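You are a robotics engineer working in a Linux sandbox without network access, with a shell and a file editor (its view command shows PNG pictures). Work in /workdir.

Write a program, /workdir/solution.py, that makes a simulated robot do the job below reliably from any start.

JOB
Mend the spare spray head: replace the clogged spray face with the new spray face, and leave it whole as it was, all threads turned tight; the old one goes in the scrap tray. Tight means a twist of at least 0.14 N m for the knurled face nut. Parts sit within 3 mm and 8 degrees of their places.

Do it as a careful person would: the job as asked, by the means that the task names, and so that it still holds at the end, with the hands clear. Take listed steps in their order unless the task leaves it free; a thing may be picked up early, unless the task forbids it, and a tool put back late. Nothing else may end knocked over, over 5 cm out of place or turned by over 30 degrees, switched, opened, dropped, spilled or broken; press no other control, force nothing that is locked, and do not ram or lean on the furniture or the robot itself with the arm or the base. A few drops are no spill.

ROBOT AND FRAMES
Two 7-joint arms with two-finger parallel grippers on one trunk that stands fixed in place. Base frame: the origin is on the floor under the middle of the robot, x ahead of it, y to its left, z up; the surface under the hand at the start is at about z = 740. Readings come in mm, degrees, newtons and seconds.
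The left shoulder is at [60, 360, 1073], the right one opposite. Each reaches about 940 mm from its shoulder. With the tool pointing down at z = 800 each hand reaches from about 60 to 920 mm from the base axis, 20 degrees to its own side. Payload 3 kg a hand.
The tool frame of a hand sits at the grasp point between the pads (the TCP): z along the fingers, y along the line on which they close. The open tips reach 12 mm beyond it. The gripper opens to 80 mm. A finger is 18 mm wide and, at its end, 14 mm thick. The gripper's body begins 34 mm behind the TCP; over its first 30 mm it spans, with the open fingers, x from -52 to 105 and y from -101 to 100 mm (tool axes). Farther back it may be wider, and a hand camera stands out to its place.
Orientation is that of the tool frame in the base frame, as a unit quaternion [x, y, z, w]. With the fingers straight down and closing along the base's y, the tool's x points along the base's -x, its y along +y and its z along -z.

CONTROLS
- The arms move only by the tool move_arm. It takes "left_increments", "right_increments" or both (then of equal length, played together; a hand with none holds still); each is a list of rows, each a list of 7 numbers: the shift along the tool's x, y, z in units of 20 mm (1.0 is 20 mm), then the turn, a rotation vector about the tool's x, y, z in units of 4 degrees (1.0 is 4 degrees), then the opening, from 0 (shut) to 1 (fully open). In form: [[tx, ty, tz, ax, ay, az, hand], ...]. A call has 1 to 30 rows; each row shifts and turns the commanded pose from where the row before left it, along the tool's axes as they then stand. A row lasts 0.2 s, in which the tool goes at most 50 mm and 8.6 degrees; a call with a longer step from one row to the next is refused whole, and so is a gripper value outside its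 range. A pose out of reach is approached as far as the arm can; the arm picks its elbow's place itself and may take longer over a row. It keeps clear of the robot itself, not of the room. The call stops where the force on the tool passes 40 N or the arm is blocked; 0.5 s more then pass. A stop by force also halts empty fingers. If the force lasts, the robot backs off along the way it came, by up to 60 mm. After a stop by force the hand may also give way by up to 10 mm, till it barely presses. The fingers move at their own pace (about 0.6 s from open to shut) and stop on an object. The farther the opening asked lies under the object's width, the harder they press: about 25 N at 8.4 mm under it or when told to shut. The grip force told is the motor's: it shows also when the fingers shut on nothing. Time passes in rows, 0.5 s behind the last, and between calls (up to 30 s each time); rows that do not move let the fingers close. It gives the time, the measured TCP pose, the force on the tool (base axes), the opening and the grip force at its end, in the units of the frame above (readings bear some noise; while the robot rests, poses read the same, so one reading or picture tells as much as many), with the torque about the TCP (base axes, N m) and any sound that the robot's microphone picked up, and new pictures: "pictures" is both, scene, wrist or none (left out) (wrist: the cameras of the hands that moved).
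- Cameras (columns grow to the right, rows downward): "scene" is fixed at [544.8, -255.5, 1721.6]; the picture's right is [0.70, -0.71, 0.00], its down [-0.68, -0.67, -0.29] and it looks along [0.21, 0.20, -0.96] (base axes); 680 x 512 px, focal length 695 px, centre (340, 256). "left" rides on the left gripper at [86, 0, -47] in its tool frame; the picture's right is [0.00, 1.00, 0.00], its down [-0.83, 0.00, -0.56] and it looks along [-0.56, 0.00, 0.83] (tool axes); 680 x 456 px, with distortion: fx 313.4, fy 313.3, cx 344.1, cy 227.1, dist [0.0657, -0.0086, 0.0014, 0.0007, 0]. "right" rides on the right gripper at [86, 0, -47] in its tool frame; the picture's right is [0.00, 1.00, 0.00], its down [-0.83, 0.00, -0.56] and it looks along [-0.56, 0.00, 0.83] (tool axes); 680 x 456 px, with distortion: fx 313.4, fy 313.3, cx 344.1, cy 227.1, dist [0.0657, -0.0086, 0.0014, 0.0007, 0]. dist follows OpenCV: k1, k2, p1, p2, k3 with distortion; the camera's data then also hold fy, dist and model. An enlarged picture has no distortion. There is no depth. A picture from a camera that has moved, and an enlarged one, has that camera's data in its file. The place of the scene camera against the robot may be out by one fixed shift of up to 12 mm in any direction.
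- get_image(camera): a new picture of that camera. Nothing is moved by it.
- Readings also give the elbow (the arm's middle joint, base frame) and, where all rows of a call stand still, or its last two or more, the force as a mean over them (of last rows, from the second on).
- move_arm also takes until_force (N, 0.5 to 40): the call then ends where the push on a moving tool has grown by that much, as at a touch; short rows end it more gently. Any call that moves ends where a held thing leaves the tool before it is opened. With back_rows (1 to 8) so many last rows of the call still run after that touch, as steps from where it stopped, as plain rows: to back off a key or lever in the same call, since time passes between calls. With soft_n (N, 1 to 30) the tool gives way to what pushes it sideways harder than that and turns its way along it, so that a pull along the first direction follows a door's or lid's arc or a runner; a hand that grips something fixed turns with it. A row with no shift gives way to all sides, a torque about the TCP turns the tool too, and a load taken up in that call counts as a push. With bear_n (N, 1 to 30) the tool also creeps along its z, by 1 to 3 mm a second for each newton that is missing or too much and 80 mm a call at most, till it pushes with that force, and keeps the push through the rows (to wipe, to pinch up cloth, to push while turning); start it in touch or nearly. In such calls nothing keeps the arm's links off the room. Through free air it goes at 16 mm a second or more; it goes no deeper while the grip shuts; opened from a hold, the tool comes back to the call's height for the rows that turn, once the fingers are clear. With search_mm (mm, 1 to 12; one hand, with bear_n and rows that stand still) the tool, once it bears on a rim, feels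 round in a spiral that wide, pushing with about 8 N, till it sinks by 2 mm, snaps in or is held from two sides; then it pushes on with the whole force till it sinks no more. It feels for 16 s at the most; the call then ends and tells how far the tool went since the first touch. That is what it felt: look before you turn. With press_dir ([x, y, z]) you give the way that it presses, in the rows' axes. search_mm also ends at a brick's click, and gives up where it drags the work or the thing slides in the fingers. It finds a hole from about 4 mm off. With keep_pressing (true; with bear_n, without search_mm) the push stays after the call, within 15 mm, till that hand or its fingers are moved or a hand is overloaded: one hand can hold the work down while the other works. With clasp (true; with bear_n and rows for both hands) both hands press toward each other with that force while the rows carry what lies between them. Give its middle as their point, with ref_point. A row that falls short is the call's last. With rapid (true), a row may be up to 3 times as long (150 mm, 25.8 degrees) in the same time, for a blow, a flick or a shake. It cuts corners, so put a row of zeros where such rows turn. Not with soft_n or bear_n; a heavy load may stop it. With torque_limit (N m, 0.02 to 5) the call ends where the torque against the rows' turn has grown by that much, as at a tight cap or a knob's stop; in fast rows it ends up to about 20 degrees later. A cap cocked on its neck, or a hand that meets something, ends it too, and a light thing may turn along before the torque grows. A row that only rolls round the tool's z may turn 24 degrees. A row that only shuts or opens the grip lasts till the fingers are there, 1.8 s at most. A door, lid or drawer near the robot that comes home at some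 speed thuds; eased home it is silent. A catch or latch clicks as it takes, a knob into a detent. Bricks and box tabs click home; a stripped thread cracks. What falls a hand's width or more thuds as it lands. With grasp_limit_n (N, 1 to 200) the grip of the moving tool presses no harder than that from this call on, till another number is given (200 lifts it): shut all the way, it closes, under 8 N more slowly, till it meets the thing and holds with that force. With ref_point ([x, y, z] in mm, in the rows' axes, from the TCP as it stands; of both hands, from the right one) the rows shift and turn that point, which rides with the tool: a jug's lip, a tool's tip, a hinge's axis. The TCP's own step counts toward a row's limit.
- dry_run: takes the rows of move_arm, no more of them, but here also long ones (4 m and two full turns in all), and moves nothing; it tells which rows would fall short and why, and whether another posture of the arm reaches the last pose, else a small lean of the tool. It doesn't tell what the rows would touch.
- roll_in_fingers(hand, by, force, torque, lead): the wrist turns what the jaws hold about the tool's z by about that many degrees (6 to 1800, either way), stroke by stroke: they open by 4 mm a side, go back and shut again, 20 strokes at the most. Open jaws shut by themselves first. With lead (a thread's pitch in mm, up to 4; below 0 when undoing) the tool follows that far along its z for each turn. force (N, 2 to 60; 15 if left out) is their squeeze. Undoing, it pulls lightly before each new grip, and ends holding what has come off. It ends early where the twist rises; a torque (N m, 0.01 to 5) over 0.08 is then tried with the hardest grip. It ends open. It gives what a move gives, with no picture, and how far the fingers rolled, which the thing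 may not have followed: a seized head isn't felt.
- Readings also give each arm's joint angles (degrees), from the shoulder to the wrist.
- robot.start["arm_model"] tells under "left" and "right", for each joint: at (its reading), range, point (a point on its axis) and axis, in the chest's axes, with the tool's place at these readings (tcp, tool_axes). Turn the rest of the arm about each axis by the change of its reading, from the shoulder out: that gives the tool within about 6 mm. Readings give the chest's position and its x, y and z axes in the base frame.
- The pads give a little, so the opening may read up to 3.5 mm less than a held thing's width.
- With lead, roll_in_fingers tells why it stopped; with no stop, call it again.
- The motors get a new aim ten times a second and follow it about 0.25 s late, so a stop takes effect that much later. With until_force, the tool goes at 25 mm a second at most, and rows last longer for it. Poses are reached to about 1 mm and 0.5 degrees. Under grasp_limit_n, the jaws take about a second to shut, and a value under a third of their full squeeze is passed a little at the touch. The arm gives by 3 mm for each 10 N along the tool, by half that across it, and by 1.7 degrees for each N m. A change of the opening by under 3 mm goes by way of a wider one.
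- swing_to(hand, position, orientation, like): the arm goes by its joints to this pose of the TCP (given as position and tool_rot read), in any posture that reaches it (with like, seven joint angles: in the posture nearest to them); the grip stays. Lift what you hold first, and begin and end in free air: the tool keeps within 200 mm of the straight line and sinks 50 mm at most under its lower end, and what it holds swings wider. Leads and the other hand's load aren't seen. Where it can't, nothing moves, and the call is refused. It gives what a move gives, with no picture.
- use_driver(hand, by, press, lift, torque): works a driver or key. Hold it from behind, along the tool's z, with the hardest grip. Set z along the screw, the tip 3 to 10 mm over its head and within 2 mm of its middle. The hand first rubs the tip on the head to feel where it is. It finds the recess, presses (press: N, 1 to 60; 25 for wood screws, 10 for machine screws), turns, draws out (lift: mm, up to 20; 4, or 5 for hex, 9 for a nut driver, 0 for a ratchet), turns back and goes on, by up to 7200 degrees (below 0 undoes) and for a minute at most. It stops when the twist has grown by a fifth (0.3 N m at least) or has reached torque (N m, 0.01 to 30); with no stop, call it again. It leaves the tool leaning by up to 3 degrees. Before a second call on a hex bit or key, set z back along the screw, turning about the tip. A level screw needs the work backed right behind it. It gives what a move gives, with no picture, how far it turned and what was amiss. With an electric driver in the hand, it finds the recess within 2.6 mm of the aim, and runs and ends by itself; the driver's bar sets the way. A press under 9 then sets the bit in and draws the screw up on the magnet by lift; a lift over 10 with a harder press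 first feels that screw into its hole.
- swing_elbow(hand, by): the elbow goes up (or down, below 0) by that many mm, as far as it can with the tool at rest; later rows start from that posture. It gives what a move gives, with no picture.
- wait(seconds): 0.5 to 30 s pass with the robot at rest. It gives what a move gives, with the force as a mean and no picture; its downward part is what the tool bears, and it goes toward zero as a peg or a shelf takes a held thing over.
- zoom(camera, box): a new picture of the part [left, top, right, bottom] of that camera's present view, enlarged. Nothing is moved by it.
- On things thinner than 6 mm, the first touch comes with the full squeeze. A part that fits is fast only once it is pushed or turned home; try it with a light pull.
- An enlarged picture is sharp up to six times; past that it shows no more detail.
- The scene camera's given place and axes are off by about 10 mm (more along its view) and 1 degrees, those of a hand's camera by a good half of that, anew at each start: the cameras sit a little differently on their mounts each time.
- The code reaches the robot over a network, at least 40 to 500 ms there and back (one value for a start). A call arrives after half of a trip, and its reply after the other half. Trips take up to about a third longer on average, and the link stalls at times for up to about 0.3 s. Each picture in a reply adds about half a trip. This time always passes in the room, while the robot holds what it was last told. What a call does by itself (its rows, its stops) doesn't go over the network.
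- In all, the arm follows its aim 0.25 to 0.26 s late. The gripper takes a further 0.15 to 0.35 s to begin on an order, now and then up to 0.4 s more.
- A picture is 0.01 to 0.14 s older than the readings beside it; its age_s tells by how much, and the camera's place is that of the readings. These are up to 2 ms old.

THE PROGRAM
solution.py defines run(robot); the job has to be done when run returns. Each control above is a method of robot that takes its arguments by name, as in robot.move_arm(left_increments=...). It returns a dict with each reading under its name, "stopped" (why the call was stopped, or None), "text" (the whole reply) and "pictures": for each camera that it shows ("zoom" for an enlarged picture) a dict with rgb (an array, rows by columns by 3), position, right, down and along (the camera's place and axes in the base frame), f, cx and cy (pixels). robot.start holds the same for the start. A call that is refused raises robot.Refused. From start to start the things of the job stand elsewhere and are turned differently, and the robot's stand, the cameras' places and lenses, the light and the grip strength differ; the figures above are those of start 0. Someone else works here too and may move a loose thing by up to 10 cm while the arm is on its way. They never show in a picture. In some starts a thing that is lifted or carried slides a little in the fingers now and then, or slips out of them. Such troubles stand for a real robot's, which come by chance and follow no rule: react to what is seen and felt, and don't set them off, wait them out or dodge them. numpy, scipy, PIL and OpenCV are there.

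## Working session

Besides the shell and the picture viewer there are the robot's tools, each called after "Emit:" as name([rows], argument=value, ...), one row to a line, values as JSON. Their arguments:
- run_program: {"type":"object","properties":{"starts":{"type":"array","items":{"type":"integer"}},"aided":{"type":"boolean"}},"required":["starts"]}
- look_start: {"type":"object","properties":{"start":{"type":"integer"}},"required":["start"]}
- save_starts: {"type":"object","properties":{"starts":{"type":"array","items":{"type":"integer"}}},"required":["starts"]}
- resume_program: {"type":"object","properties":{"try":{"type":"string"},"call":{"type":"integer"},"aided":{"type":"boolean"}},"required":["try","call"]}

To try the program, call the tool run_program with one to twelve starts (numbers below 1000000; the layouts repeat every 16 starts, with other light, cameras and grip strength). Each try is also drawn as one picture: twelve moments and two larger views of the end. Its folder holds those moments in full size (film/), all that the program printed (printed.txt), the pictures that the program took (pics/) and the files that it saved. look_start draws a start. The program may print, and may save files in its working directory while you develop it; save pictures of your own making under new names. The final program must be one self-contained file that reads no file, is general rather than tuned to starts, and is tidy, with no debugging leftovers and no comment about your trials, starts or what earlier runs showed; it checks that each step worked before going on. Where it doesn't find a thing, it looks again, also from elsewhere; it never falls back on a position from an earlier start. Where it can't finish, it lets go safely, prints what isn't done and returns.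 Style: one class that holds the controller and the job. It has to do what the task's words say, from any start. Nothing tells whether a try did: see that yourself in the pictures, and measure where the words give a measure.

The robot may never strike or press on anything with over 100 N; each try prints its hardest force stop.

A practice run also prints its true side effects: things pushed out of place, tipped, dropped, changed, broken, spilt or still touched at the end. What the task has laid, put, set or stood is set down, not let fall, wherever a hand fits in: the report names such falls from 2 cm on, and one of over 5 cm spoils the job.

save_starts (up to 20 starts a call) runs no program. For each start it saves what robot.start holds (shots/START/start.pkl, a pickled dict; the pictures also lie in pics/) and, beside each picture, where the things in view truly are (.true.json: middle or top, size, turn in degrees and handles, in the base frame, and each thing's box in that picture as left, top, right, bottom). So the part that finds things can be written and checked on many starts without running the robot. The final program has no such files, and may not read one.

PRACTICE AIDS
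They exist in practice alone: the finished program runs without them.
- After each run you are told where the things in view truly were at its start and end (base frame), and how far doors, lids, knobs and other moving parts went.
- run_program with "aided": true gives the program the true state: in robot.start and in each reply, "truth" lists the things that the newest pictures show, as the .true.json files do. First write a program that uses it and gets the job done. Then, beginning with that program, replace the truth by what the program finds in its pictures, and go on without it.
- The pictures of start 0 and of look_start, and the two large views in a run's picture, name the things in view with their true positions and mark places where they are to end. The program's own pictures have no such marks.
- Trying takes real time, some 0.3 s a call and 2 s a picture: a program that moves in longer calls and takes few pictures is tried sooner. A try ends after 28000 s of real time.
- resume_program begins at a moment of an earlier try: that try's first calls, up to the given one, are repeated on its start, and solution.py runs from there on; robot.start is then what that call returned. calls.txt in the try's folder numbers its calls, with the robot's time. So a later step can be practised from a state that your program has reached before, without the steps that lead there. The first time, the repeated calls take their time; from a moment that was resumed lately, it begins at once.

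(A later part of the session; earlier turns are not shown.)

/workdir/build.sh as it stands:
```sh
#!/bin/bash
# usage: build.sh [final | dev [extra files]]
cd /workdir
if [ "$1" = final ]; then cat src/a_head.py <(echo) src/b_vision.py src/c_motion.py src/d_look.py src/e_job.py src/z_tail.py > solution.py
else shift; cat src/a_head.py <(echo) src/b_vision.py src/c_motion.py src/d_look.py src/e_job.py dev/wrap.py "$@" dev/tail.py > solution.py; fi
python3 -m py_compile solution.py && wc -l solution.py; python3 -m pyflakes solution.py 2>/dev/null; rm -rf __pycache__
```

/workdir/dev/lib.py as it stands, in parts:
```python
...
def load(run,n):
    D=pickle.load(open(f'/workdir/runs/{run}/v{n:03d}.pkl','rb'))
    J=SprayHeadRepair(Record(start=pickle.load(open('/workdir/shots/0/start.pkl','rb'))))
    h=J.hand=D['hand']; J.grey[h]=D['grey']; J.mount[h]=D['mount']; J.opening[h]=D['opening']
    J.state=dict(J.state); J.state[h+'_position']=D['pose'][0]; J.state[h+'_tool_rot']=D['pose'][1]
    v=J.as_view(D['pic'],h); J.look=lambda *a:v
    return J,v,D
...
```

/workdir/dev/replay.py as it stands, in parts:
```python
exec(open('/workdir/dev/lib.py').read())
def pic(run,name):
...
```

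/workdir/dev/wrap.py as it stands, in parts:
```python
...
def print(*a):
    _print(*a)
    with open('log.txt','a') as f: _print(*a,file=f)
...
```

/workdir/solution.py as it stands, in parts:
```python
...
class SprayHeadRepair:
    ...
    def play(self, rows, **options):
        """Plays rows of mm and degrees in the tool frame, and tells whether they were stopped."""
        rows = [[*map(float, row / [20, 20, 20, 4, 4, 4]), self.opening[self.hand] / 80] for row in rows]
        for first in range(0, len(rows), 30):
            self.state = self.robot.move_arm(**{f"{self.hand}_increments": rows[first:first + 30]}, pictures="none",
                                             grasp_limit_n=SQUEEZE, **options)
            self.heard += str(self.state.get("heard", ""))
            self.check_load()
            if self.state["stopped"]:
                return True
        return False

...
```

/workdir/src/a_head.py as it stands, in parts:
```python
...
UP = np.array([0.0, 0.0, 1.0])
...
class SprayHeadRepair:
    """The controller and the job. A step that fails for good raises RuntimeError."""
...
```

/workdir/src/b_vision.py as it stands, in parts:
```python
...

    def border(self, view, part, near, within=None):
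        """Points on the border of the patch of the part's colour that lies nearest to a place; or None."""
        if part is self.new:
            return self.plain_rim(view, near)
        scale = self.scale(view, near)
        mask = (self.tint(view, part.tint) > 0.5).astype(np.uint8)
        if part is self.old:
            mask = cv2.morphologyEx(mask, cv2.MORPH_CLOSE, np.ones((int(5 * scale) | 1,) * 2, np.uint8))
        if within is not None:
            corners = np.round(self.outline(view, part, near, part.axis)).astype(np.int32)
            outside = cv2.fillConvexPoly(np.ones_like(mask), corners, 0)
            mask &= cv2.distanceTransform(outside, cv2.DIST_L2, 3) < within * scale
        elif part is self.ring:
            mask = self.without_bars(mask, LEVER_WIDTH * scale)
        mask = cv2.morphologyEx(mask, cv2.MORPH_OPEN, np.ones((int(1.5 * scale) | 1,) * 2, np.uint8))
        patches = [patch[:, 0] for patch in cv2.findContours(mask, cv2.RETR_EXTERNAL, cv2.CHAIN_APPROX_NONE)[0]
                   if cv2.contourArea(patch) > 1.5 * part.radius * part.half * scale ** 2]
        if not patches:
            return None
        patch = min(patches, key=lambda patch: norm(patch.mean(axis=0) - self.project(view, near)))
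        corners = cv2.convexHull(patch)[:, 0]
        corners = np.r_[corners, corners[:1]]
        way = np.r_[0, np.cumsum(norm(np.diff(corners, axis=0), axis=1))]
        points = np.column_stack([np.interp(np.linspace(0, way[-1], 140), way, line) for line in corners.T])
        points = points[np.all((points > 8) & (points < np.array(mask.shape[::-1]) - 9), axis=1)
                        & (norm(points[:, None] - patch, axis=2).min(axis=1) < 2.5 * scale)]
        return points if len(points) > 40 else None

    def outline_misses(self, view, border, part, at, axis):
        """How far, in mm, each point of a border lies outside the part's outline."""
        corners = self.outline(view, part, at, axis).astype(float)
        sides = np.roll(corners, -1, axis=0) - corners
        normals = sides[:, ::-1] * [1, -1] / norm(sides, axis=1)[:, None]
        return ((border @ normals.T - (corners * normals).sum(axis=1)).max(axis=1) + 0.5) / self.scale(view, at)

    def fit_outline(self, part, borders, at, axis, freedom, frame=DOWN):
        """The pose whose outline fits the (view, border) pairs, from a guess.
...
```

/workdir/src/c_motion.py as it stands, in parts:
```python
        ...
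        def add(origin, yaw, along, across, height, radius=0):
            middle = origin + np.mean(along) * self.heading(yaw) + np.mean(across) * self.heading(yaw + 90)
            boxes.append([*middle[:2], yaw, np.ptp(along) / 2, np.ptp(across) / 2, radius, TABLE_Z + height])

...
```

View /tmp/a.png

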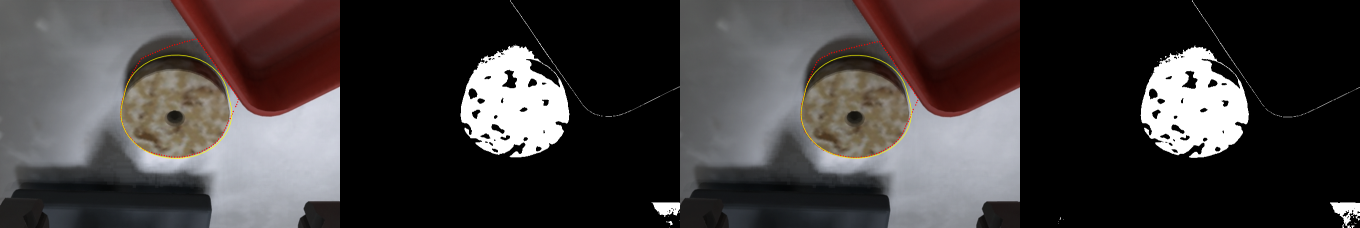

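```bash
cd /workdir; cat > /tmp/t7.py <<'EOF'
import re,os,sys
src=open('/workdir/dev/lib.py').read(); exec(src)
import inspect
B=open('/workdir/src/b_vision.py').read()
body=B[B.index('    def border('):B.index('    def outline_misses')]
alt=body.replace('''        if part is self.old:
''','''        if part is self.old:
            mask = cv2.medianBlur(mask, int(1.5 * scale) | 1)
''')
exec('class A:\n'+alt)
rows=[]
for lg in sorted(glob.glob('/workdir/runs/0[34]*/log.txt')):
    run=lg.split('/')[-2]; t=open(lg).read(); seen=set()
    for m in re.finditer(r'> read_part clogged spray face\n\s*view (\d+)\n(?:.*\n){0,3}?\s*< read_part (\w+) (\[.*?\])(\[.*?\]) true clogged s(\[.*?\])y-?\d+t(\d+)',t):
        if int(m.group(6))<170 or m.group(5) in seen: continue
        seen.add(m.group(5)); J,v,D=load(run,int(m.group(1))); at=np.array(eval(m.group(3))); o=[]
        for f in (SprayHeadRepair.border,A.border):
            b=f(J,v,J.old,at); r=J.fit_outline(J.old,[(v,b)],at,-UP,[10,10,.05,.2,.2,10]); o+=[round(float(r.fit),2),round(float(norm(r.at-eval(m.group(5)))),1)]
        print(run,m.group(1),m.group(5),o)
EOF
python3 /tmp/t7.py
```

```text
039_start112 21 [559, 80, 746] [1.0, 0.7, 1.0, 0.7]
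039_start112 24 [587, 41, 746] [1.0, 1.5, 0.98, 1.4]
039_start112 26 [830, -318, 750] [1.0, 0.8, 1.0, 0.8]
039_start113 19 [501, 161, 746] [1.0, 0.9, 1.0, 0.9]
039_start113 21 [758, -332, 750] [0.69, 1.5, 0.68, 1.4]
039_start113 26 [751, -326, 750] [1.0, 1.1, 1.0, 1.1]
039_start119 17 [520, -60, 746] [1.0, 1.3, 1.0, 1.2]
039_start119 19 [801, -184, 750] [0.91, 0.9, 0.9, 1.0]
039_start122 20 [600, -20, 746] [1.0, 1.0, 1.0, 1.0]
039_start122 22 [767, -133, 750] [1.0, 1.2, 1.0, 1.3]
039_start125 19 [731, -215, 746] [0.65, 1.1, 0.8, 1.3]
040_start115 20 [535, 55, 746] [1.0, 0.8, 0.97, 0.8]
040_start115 22 [784, -207, 750] [1.0, 0.8, 1.0, 0.8]
040_start120 21 [480, 60, 746] [1.0, 1.4, 0.97, 1.3]
040_start120 23 [739, -266, 750] [1.0, 1.4, 1.0, 1.4]
040_start125 19 [718, -212, 746] [1.0, 0.2, 0.88, 0.4]
040_start125 21 [756, -327, 750] [1.0, 0.7, 1.0, 0.7]
040_start126 21 [501, -139, 746] [1.0, 1.4, 1.0, 1.4]
040_start126 23 [776, -203, 750] [1.0, 1.9, 0.96, 1.9]
```

```bash
cd /workdir; ./build.sh final; awk 'length>120' solution.py; grep -n "truth\|open(\|pickle\|Dev\b" solution.py; diff dev/final_v1.py solution.py | grep -c '^[<>]'; cp solution.py dev/final_v2.py; python3 -c "print([s%16 for s in [40000,41009,42002,43011,44004,45013,46006,47015,48008,49001,50010,51003]])"
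```

```text
1430 solution.py
103
[0, 1, 2, 3, 4, 5, 6, 7, 8, 9, 10, 11]
```

Emit:
run_program(starts=[40000,41009,42002,43011,44004,45013,46006,47015,48008,49001,50010,51003])

```text
start 40000: the program ran to its end; ended at 447 s after 254 calls; force stops 0; side effects: none; picture: runs/041_start40000/film.png
truly, at the start (base frame, mm): spare spray valve middle [690.0, -105.0, 791.0], turned -81.0 degrees; new spray face middle [833.0, -25.0, 746.0], turned 1.0 degrees; bumper ring middle [683.0, -65.0, 820.0], turned -81.0 degrees; knurled face nut middle [683.0, -65.0, 840.0], turned -81.0 degrees; clogged spray face middle [683.0, -65.0, 824.0], turned -81.0 degrees; scrap top [819.0, -314.0, 744.0], turned -118.0 degrees; spare parts pan middle [805.0, 150.0, 747.0], turned -90.0 degrees
truly, at the end (base frame, mm): spare spray valve middle [689.0, -105.0, 791.0], turned -80.0 degrees; new spray face middle [682.0, -65.0, 824.0], turned 27.0 degrees; bumper ring middle [682.0, -65.0, 820.0], turned -75.0 degrees; knurled face nut middle [682.0, -65.0, 840.0], turned -136.0 degrees; clogged spray face middle [829.0, -318.0, 750.0], turned -100.0 degrees; scrap top [819.0, -314.0, 744.0], turned -118.0 degrees; blue tape gun middle [763.0, 645.0, 769.0], turned 5.0 degrees; brown carton right bottom flap middle [645.0, 843.0, 744.0], turned to -0.0 degrees (shut 90.0, open 0.0)
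truly, parts that move: brown carton right bottom flap turns from 90 (shut) to 0 (open) degrees: -0 at the start, -0 to -0 on the way, -0 at the end
Trying again: the new spray face has left the fingers.

start 41009: the program ran to its end; ended at 411 s after 236 calls; force stops 0; side effects: none; picture: runs/041_start41009/film.png
truly, at the start (base frame, mm): spare spray valve middle [613.0, -89.0, 791.0], turned -86.0 degrees; new spray face middle [731.0, -86.0, 746.0], turned -29.0 degrees; bumper ring middle [610.0, -49.0, 820.0], turned -86.0 degrees; knurled face nut middle [610.0, -49.0, 840.0], turned -86.0 degrees; clogged spray face middle [610.0, -49.0, 824.0], turned -86.0 degrees; scrap top [752.0, -329.0, 744.0], turned -106.0 degrees; spare parts pan middle [705.0, 150.0, 747.0], turned -90.0 degrees
truly, at the end (base frame, mm): spare spray valve middle [613.0, -88.0, 791.0], turned -85.0 degrees; new spray face middle [610.0, -48.0, 824.0], turned -179.0 degrees; bumper ring middle [609.0, -48.0, 820.0], turned -115.0 degrees; knurled face nut middle [609.0, -48.0, 840.0], turned -132.0 degrees; clogged spray face middle [758.0, -332.0, 750.0], turned -98.0 degrees; scrap top [752.0, -329.0, 744.0], turned -106.0 degrees; blue tape gun middle [663.0, 645.0, 769.0], turned 5.0 degrees; scrap tray middle [752.0, -329.0, 756.0], turned -106.0 degrees
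truly, parts that move: brown carton back bottom flap turns from 90 (shut) to 0 (open) degrees: 0 at the start, 0 to 0 on the way, 0 at the end
Trying again: the clogged spray face has left the fingers.

start 42002: the program ran to its end; ended at 493 s after 275 calls; force stops 0; side effects: none; picture: runs/041_start42002/film.png
truly, at the start (base frame, mm): spare spray valve middle [712.0, 36.0, 791.0], turned -125.0 degrees; new spray face middle [695.0, 229.0, 746.0], turned -14.0 degrees; bumper ring middle [735.0, 69.0, 820.0], turned -125.0 degrees; knurled face nut middle [735.0, 69.0, 840.0], turned -125.0 degrees; clogged spray face middle [735.0, 69.0, 824.0], turned -125.0 degrees; scrap top [800.0, -240.0, 744.0], turned -112.0 degrees; scrap tray middle [800.0, -240.0, 756.0], turned -112.0 degrees
truly, at the end (base frame, mm): spare spray valve middle [712.0, 36.0, 791.0], turned -125.0 degrees; new spray face middle [735.0, 70.0, 824.0], turned 52.0 degrees; bumper ring middle [735.0, 69.0, 820.0], turned -65.0 degrees; knurled face nut middle [735.0, 69.0, 840.0], turned -132.0 degrees; clogged spray face middle [808.0, -243.0, 750.0], turned 175.0 degrees; scrap top [800.0, -240.0, 744.0], turned -112.0 degrees

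start 43011: the program ran to its end; ended at 501 s after 263 calls; force stops 0; side effects: none; picture: runs/041_start43011/film.png
truly, at the start (base frame, mm): spare spray valve middle [706.0, 19.0, 791.0], turned -112.0 degrees; new spray face middle [793.0, 285.0, 750.0], turned 161.0 degrees; bumper ring middle [720.0, 56.0, 820.0], turned -112.0 degrees; knurled face nut middle [720.0, 56.0, 840.0], turned -112.0 degrees; clogged spray face middle [720.0, 56.0, 824.0], turned -112.0 degrees; scrap top [779.0, -205.0, 744.0], turned -76.0 degrees; scrap tray middle [779.0, -205.0, 756.0], turned -76.0 degrees; spare parts pan middle [755.0, 250.0, 747.0], turned -90.0 degrees
truly, at the end (base frame, mm): spare spray valve middle [706.0, 19.0, 791.0], turned -111.0 degrees; new spray face middle [720.0, 56.0, 824.0], turned 177.0 degrees; bumper ring middle [720.0, 57.0, 820.0], turned -96.0 degrees; knurled face nut middle [720.0, 57.0, 840.0], turned -69.0 degrees; clogged spray face middle [783.0, -206.0, 750.0], turned -131.0 degrees; scrap top [779.0, -205.0, 744.0], turned -76.0 degrees; blue tape gun middle [714.0, 745.0, 769.0], turned 5.0 degrees

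start 44004: the program ran to its end; ended at 530 s after 297 calls; force stops 0; side effects: none; picture: runs/041_start44004/film.png
truly, at the start (base frame, mm): spare spray valve middle [744.0, 126.0, 791.0], turned -83.0 degrees; new spray face middle [640.0, 273.0, 746.0], turned -14.0 degrees; bumper ring middle [739.0, 165.0, 820.0], turned -83.0 degrees; knurled face nut middle [739.0, 165.0, 840.0], turned -83.0 degrees; clogged spray face middle [739.0, 165.0, 824.0], turned -83.0 degrees; scrap top [776.0, -76.0, 744.0], turned -73.0 degrees; scrap tray middle [776.0, -76.0, 756.0], turned -73.0 degrees; spare parts pan middle [755.0, 350.0, 747.0], turned -90.0 degrees
truly, at the end (base frame, mm): spare spray valve middle [744.0, 126.0, 791.0], turned -83.0 degrees; new spray face middle [740.0, 165.0, 824.0], turned -31.0 degrees; bumper ring middle [739.0, 166.0, 820.0], turned -89.0 degrees; knurled face nut middle [739.0, 166.0, 840.0], turned -98.0 degrees; clogged spray face middle [782.0, -75.0, 750.0], turned -159.0 degrees; scrap top [776.0, -76.0, 744.0], turned -73.0 degrees; spare parts pan middle [755.0, 350.0, 747.0], turned -90.0 degrees
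Trying again: the clogged spray face has left the fingers.
Trying again: the clogged spray face has left the fingers.
Trying again: the knurled face nut has left the fingers.
Trying again: something is in the hand's way.

start 45013: the program ran to its end; ended at 492 s after 264 calls; force stops 0; side effects: none; picture: runs/041_start45013/film.png
truly, at the start (base frame, mm): spare spray valve middle [682.0, 17.0, 791.0], turned -80.0 degrees; new spray face middle [840.0, -20.0, 746.0], turned -99.0 degrees; bumper ring middle [675.0, 56.0, 820.0], turned -80.0 degrees; knurled face nut middle [675.0, 56.0, 840.0], turned -80.0 degrees; clogged spray face middle [675.0, 56.0, 824.0], turned -80.0 degrees; scrap top [787.0, -199.0, 744.0], turned -59.0 degrees; spare parts pan middle [766.0, 249.0, 747.0], turned -91.0 degrees; scrap tray middle [787.0, -199.0, 756.0], turned -59.0 degrees
truly, at the end (base frame, mm): spare spray valve middle [682.0, 17.0, 791.0], turned -80.0 degrees; new spray face middle [675.0, 56.0, 824.0], turned -79.0 degrees; bumper ring middle [675.0, 56.0, 820.0], turned -75.0 degrees; knurled face nut middle [675.0, 56.0, 840.0], turned -110.0 degrees; clogged spray face middle [792.0, -201.0, 750.0], turned -119.0 degrees; scrap top [787.0, -199.0, 744.0], turned -59.0 degrees; blue tape gun middle [714.0, 745.0, 769.0], turned 5.0 degrees

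start 46006: the program ran to its end; ended at 430 s after 257 calls; force stops 0; side effects: none; picture: runs/041_start46006/film.png
truly, at the start (base frame, mm): spare spray valve middle [654.0, 12.0, 791.0], turned -92.0 degrees; new spray face middle [776.0, 39.0, 746.0], turned 25.0 degrees; bumper ring middle [655.0, 52.0, 820.0], turned -92.0 degrees; knurled face nut middle [655.0, 52.0, 840.0], turned -92.0 degrees; clogged spray face middle [655.0, 52.0, 824.0], turned -92.0 degrees; scrap top [743.0, -183.0, 744.0], turned -97.0 degrees; spare parts pan middle [705.0, 250.0, 747.0], turned -90.0 degrees; scrap tray middle [743.0, -183.0, 756.0], turned -97.0 degrees; spray head leaflet middle [972.0, 60.0, 873.0], turned -102.0 degrees
truly, at the end (base frame, mm): spare spray valve middle [653.0, 12.0, 791.0], turned -92.0 degrees; new spray face middle [654.0, 51.0, 824.0], turned -172.0 degrees; bumper ring middle [654.0, 52.0, 820.0], turned -59.0 degrees; knurled face nut middle [654.0, 52.0, 840.0], turned -103.0 degrees; clogged spray face middle [750.0, -183.0, 750.0], turned -92.0 degrees; scrap top [743.0, -183.0, 744.0], turned -97.0 degrees; blue tape gun middle [664.0, 745.0, 769.0], turned 5.0 degrees; spare parts pan middle [705.0, 250.0, 747.0], turned -90.0 degrees

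start 47015: the program ran to its end; ended at 453 s after 259 calls; force stops 0; side effects: none; picture: runs/041_start47015/film.png
truly, at the start (base frame, mm): spare spray valve middle [725.0, 65.0, 791.0], turned -123.0 degrees; new spray face middle [766.0, 349.0, 750.0], turned -165.0 degrees; bumper ring middle [746.0, 99.0, 820.0], turned -123.0 degrees; knurled face nut middle [746.0, 99.0, 840.0], turned -123.0 degrees; clogged spray face middle [746.0, 99.0, 824.0], turned -123.0 degrees; scrap top [794.0, -183.0, 744.0], turned -86.0 degrees; scrap tray middle [794.0, -183.0, 756.0], turned -86.0 degrees
truly, at the end (base frame, mm): spare spray valve middle [725.0, 67.0, 791.0], turned -122.0 degrees; new spray face middle [746.0, 100.0, 824.0], turned -97.0 degrees; bumper ring middle [746.0, 101.0, 820.0], turned -93.0 degrees; knurled face nut middle [746.0, 101.0, 840.0], turned -120.0 degrees; clogged spray face middle [795.0, -186.0, 750.0], turned 177.0 degrees; scrap top [794.0, -183.0, 744.0], turned -86.0 degrees; spare parts pan middle [755.0, 300.0, 747.0], turned -90.0 degrees

start 48008: the program ran to its end; ended at 451 s after 262 calls; force stops 1, the hardest at 40 N; side effects: none; picture: runs/041_start48008/film.png
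truly, at the start (base frame, mm): spare spray valve middle [639.0, -39.0, 791.0], turned -65.0 degrees; new spray face middle [589.0, 192.0, 746.0], turned 18.0 degrees; bumper ring middle [622.0, -3.0, 820.0], turned -65.0 degrees; knurled face nut middle [622.0, -3.0, 840.0], turned -65.0 degrees; clogged spray face middle [622.0, -3.0, 824.0], turned -65.0 degrees; scrap top [733.0, -261.0, 744.0], turned -94.0 degrees; scrap tray middle [733.0, -261.0, 756.0], turned -94.0 degrees; spare parts pan middle [705.0, 200.0, 747.0], turned -90.0 degrees
truly, at the end (base frame, mm): spare spray valve middle [638.0, -38.0, 791.0], turned -64.0 degrees; new spray face middle [621.0, -3.0, 824.0], turned -131.0 degrees; bumper ring middle [621.0, -2.0, 820.0], turned -72.0 degrees; knurled face nut middle [621.0, -2.0, 840.0], turned 6.0 degrees; clogged spray face middle [739.0, -266.0, 750.0], turned -65.0 degrees; scrap top [733.0, -261.0, 744.0], turned -94.0 degrees; blue tape gun middle [663.0, 695.0, 769.0], turned 5.0 degrees; scrap tray middle [733.0, -261.0, 756.0], turned -94.0 degrees
Trying again: the fingers missed the bumper ring.

start 49001: the program ran to its end; ended at 573 s after 312 calls; force stops 0; side effects: none; picture: runs/041_start49001/film.png
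truly, at the start (base frame, mm): spare spray valve middle [717.0, -41.0, 791.0], turned -65.0 degrees; new spray face middle [635.0, 110.0, 746.0], turned -30.0 degrees; bumper ring middle [700.0, -5.0, 820.0], turned -65.0 degrees; knurled face nut middle [700.0, -5.0, 840.0], turned -65.0 degrees; clogged spray face middle [700.0, -5.0, 824.0], turned -65.0 degrees; scrap top [755.0, -287.0, 744.0], turned -81.0 degrees; spare parts pan middle [755.0, 200.0, 747.0], turned -90.0 degrees; scrap tray middle [755.0, -287.0, 756.0], turned -81.0 degrees
truly, at the end (base frame, mm): spare spray valve middle [716.0, -41.0, 791.0], turned -64.0 degrees; new spray face middle [698.0, -5.0, 824.0], turned 12.0 degrees; bumper ring middle [698.0, -5.0, 820.0], turned -65.0 degrees; knurled face nut middle [698.0, -5.0, 840.0], turned -128.0 degrees; clogged spray face middle [758.0, -287.0, 750.0], turned -64.0 degrees; scrap top [755.0, -287.0, 744.0], turned -81.0 degrees; blue tape gun middle [713.0, 695.0, 769.0], turned 5.0 degrees; scrap tray middle [755.0, -287.0, 756.0], turned -81.0 degrees
Trying again: the knurled face nut has left the fingers.
Trying again: the knurled face nut has left the fingers.

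start 50010: the program ran to its end; ended at 417 s after 239 calls; force stops 0; side effects: none; picture: runs/041_start50010/film.png
truly, at the start (base frame, mm): spare spray valve middle [789.0, 97.0, 791.0], turned -78.0 degrees; new spray face middle [654.0, 91.0, 746.0], turned 0.0 degrees; bumper ring middle [780.0, 136.0, 820.0], turned -78.0 degrees; knurled face nut middle [780.0, 136.0, 840.0], turned -78.0 degrees; clogged spray face middle [780.0, 136.0, 824.0], turned -78.0 degrees; scrap top [760.0, -133.0, 744.0], turned -76.0 degrees; scrap tray middle [760.0, -133.0, 756.0], turned -76.0 degrees; spare parts pan middle [755.0, 300.0, 747.0], turned -90.0 degrees
truly, at the end (base frame, mm): spare spray valve middle [789.0, 97.0, 791.0], turned -78.0 degrees; new spray face middle [781.0, 136.0, 824.0], turned -6.0 degrees; bumper ring middle [780.0, 136.0, 820.0], turned -25.0 degrees; knurled face nut middle [780.0, 136.0, 840.0], turned -96.0 degrees; clogged spray face middle [766.0, -133.0, 750.0], turned -118.0 degrees; scrap top [760.0, -133.0, 744.0], turned -76.0 degrees; spare parts pan middle [755.0, 300.0, 747.0], turned -90.0 degrees; blue tape gun middle [713.0, 795.0, 769.0], turned 5.0 degrees

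start 51003: the program ran to its end; ended at 444 s after 262 calls; force stops 0; side effects: none; picture: runs/041_start51003/film.png
truly, at the start (base frame, mm): spare spray valve middle [684.0, 47.0, 791.0], turned -84.0 degrees; new spray face middle [541.0, 286.0, 746.0], turned -1.0 degrees; bumper ring middle [679.0, 87.0, 820.0], turned -84.0 degrees; knurled face nut middle [679.0, 87.0, 840.0], turned -84.0 degrees; clogged spray face middle [679.0, 87.0, 824.0], turned -84.0 degrees; scrap top [680.0, -152.0, 744.0], turned -69.0 degrees; scrap tray middle [680.0, -152.0, 756.0], turned -69.0 degrees; spray head leaflet middle [900.0, 7.0, 873.0], turned -95.0 degrees; spare parts pan middle [655.0, 300.0, 747.0], turned -90.0 degrees
truly, at the end (base frame, mm): spare spray valve middle [684.0, 48.0, 791.0], turned -84.0 degrees; new spray face middle [679.0, 88.0, 824.0], turned -24.0 degrees; bumper ring middle [679.0, 87.0, 820.0], turned -39.0 degrees; knurled face nut middle [679.0, 87.0, 840.0], turned -156.0 degrees; clogged spray face middle [685.0, -154.0, 750.0], turned -157.0 degrees; scrap top [680.0, -152.0, 744.0], turned -69.0 degrees; spare parts pan middle [655.0, 300.0, 747.0], turned -90.0 degrees; blue tape gun middle [614.0, 795.0, 769.0], turned 5.0 degrees
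```

```bash
cd /workdir; diff solution.py dev/final_v2.py && echo same; sed -n 140,200p runs/041_start48008/calls.txt | sed 's/move_arm/m/' | paste - - - - - - - -
python3 - <<'EOF'
from PIL import Image, ImageDraw
import glob, json, os
fs=sorted(glob.glob('/workdir/runs/041_start48008/pics/*.png'))
fs=[f for f in fs if int(os.path.basename(f)[:3])>170][:12]
m=Image.new('RGB',(300*4,201*3))
for i,f in enumerate(fs):
    im=Image.open(f).resize((300,201)); ImageDraw.Draw(im).text((3,3),os.path.basename(f),fill=(255,255,0)); m.paste(im,(300*(i%4),201*(i//4)))
    j=json.load(open(f[:-3]+'json')); print(os.path.basename(f), [round(x) for x in j['position']], end='; ')
m.save('/tmp/m.png')
EOF
```

```text
same
140 242.2 s m	141 243.6 s m	142 244.5 s m	143 245.6 s m	144 248.8 s m	145 248.9 s zoom	146 252.8 s m	147 252.9 s zoom
148 257.2 s m	149 257.3 s zoom	150 261.8 s get_image	151 263.4 s m	152 263.5 s zoom	153 267.4 s m	154 267.5 s zoom	155 274.9 s m
156 275.0 s zoom	157 276.6 s m	158 278.7 s m	159 279.5 s m	160 280.3 s m	161 281.1 s m	162 282.8 s m	163 283.8 s m
164 286.6 s m	165 286.7 s zoom	166 286.9 s zoom	167 289.5 s m	168 290.2 s m	169 291.5 s m	170 296.7 s m	171 298.9 s m
172 300.5 s m	173 301.8 s m	174 304.5 s m	175 304.6 s zoom	176 306.2 s m	177 307.8 s m	178 308.6 s m	179 309.8 s m
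180 310.8 s m	181 315.5 s m	182 315.6 s zoom	183 315.8 s zoom	184 317.5 s m	185 318.3 s m	186 319.6 s m	187 324.4 s m
188 326.6 s m	189 327.4 s m	190 330.0 s m	191 331.6 s m	192 334.4 s m	193 335.2 s m	194 336.0 s m	195 337.0 s m
196 340.2 s m	197 341.8 s m	198 344.6 s m	199 345.8 s m	200 348.9 s m			
175_zoom.png [433, -44, 916]; 177_zoom.png [479, -181, 916]; 179_zoom.png [563, 6, 916]; 180_right.png [562, 6, 916]; 183_zoom.png [562, 27, 916]; 185_zoom.png [478, -87, 916]; 187_zoom.png [404, -32, 862]; 197_zoom.png [547, -51, 966]; 198_zoom.png [547, -52, 966]; 208_zoom.png [456, 25, 865]; 216_zoom.png [700, 20, 938]; 217_zoom.png [700, 20, 938]; 
```

View /tmp/m.png

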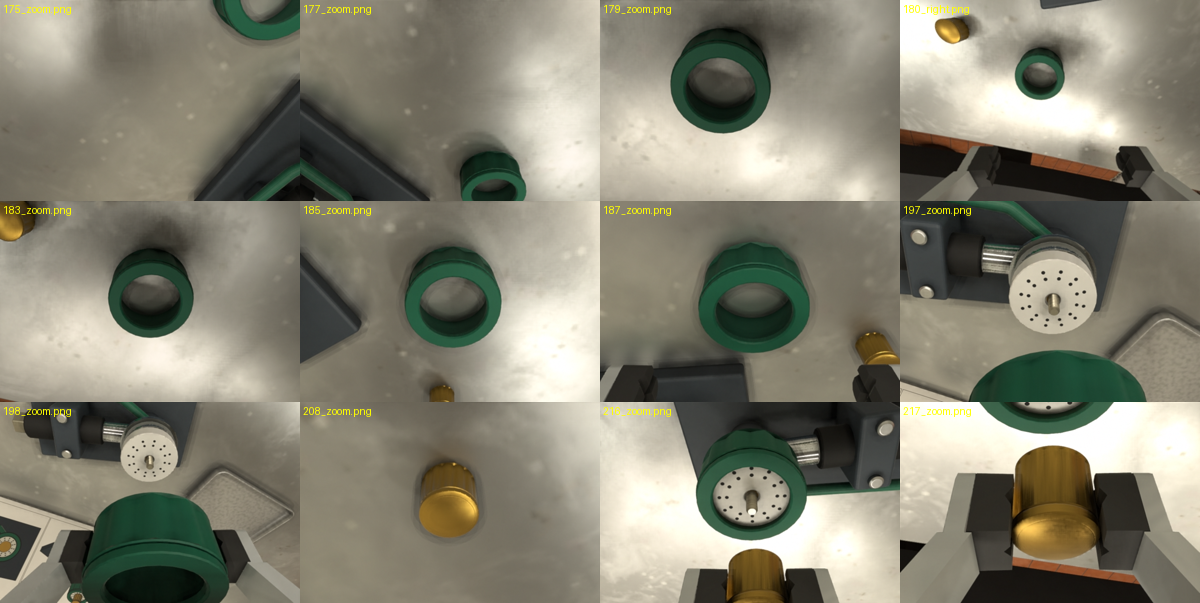

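```bash
cd /workdir; diff solution.py dev/final_v2.py && echo same; ls; ls -d */ | head -50; wc -l solution.py
```

```text
same
build.sh
dev
pics
runs
shots
solution.py
src
start0
dev/
pics/
runs/
shots/
src/
start0/
1430 solution.py
```

```bash
cd /workdir; d=$(ls -d */041_start48008 041_start48008 2>/dev/null | head -1); echo $d; ls $d; cat $d/printed.txt; sed -n 120,180p $d/calls.txt | cut -c1-220
```

```text
runs/041_start48008
calls.txt
film
film.png
pics
printed.txt
solution.py
Trying again: the fingers missed the bumper ring.
120 213.8 s move_arm
121 214.8 s move_arm
122 219.6 s move_arm
123 219.7 s zoom
124 219.9 s zoom
125 221.6 s move_arm
126 222.4 s move_arm
127 223.2 s move_arm
128 224.0 s move_arm
129 224.8 s move_arm
130 227.6 s move_arm
131 229.8 s move_arm
132 231.4 s move_arm
133 232.6 s move_arm
134 234.1 s move_arm
135 234.2 s zoom
136 236.8 s move_arm
137 236.9 s zoom
138 238.6 s move_arm
139 240.6 s move_arm
140 242.2 s move_arm
141 243.6 s move_arm
142 244.5 s move_arm
143 245.6 s move_arm
144 248.8 s move_arm
145 248.9 s zoom
146 252.8 s move_arm
147 252.9 s zoom
148 257.2 s move_arm
149 257.3 s zoom
150 261.8 s get_image
151 263.4 s move_arm
152 263.5 s zoom
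153 267.4 s move_arm
154 267.5 s zoom
155 274.9 s move_arm
156 275.0 s zoom
157 276.6 s move_arm
158 278.7 s move_arm
159 279.5 s move_arm
160 280.3 s move_arm
161 281.1 s move_arm
162 282.8 s move_arm
163 283.8 s move_arm
164 286.6 s move_arm
165 286.7 s zoom
166 286.9 s zoom
167 289.5 s move_arm
168 290.2 s move_arm
169 291.5 s move_arm
170 296.7 s move_arm
171 298.9 s move_arm
172 300.5 s move_arm
173 301.8 s move_arm
174 304.5 s move_arm
175 304.6 s zoom
176 306.2 s move_arm
177 307.8 s move_arm
178 308.6 s move_arm
179 309.8 s move_arm
180 310.8 s move_arm
```

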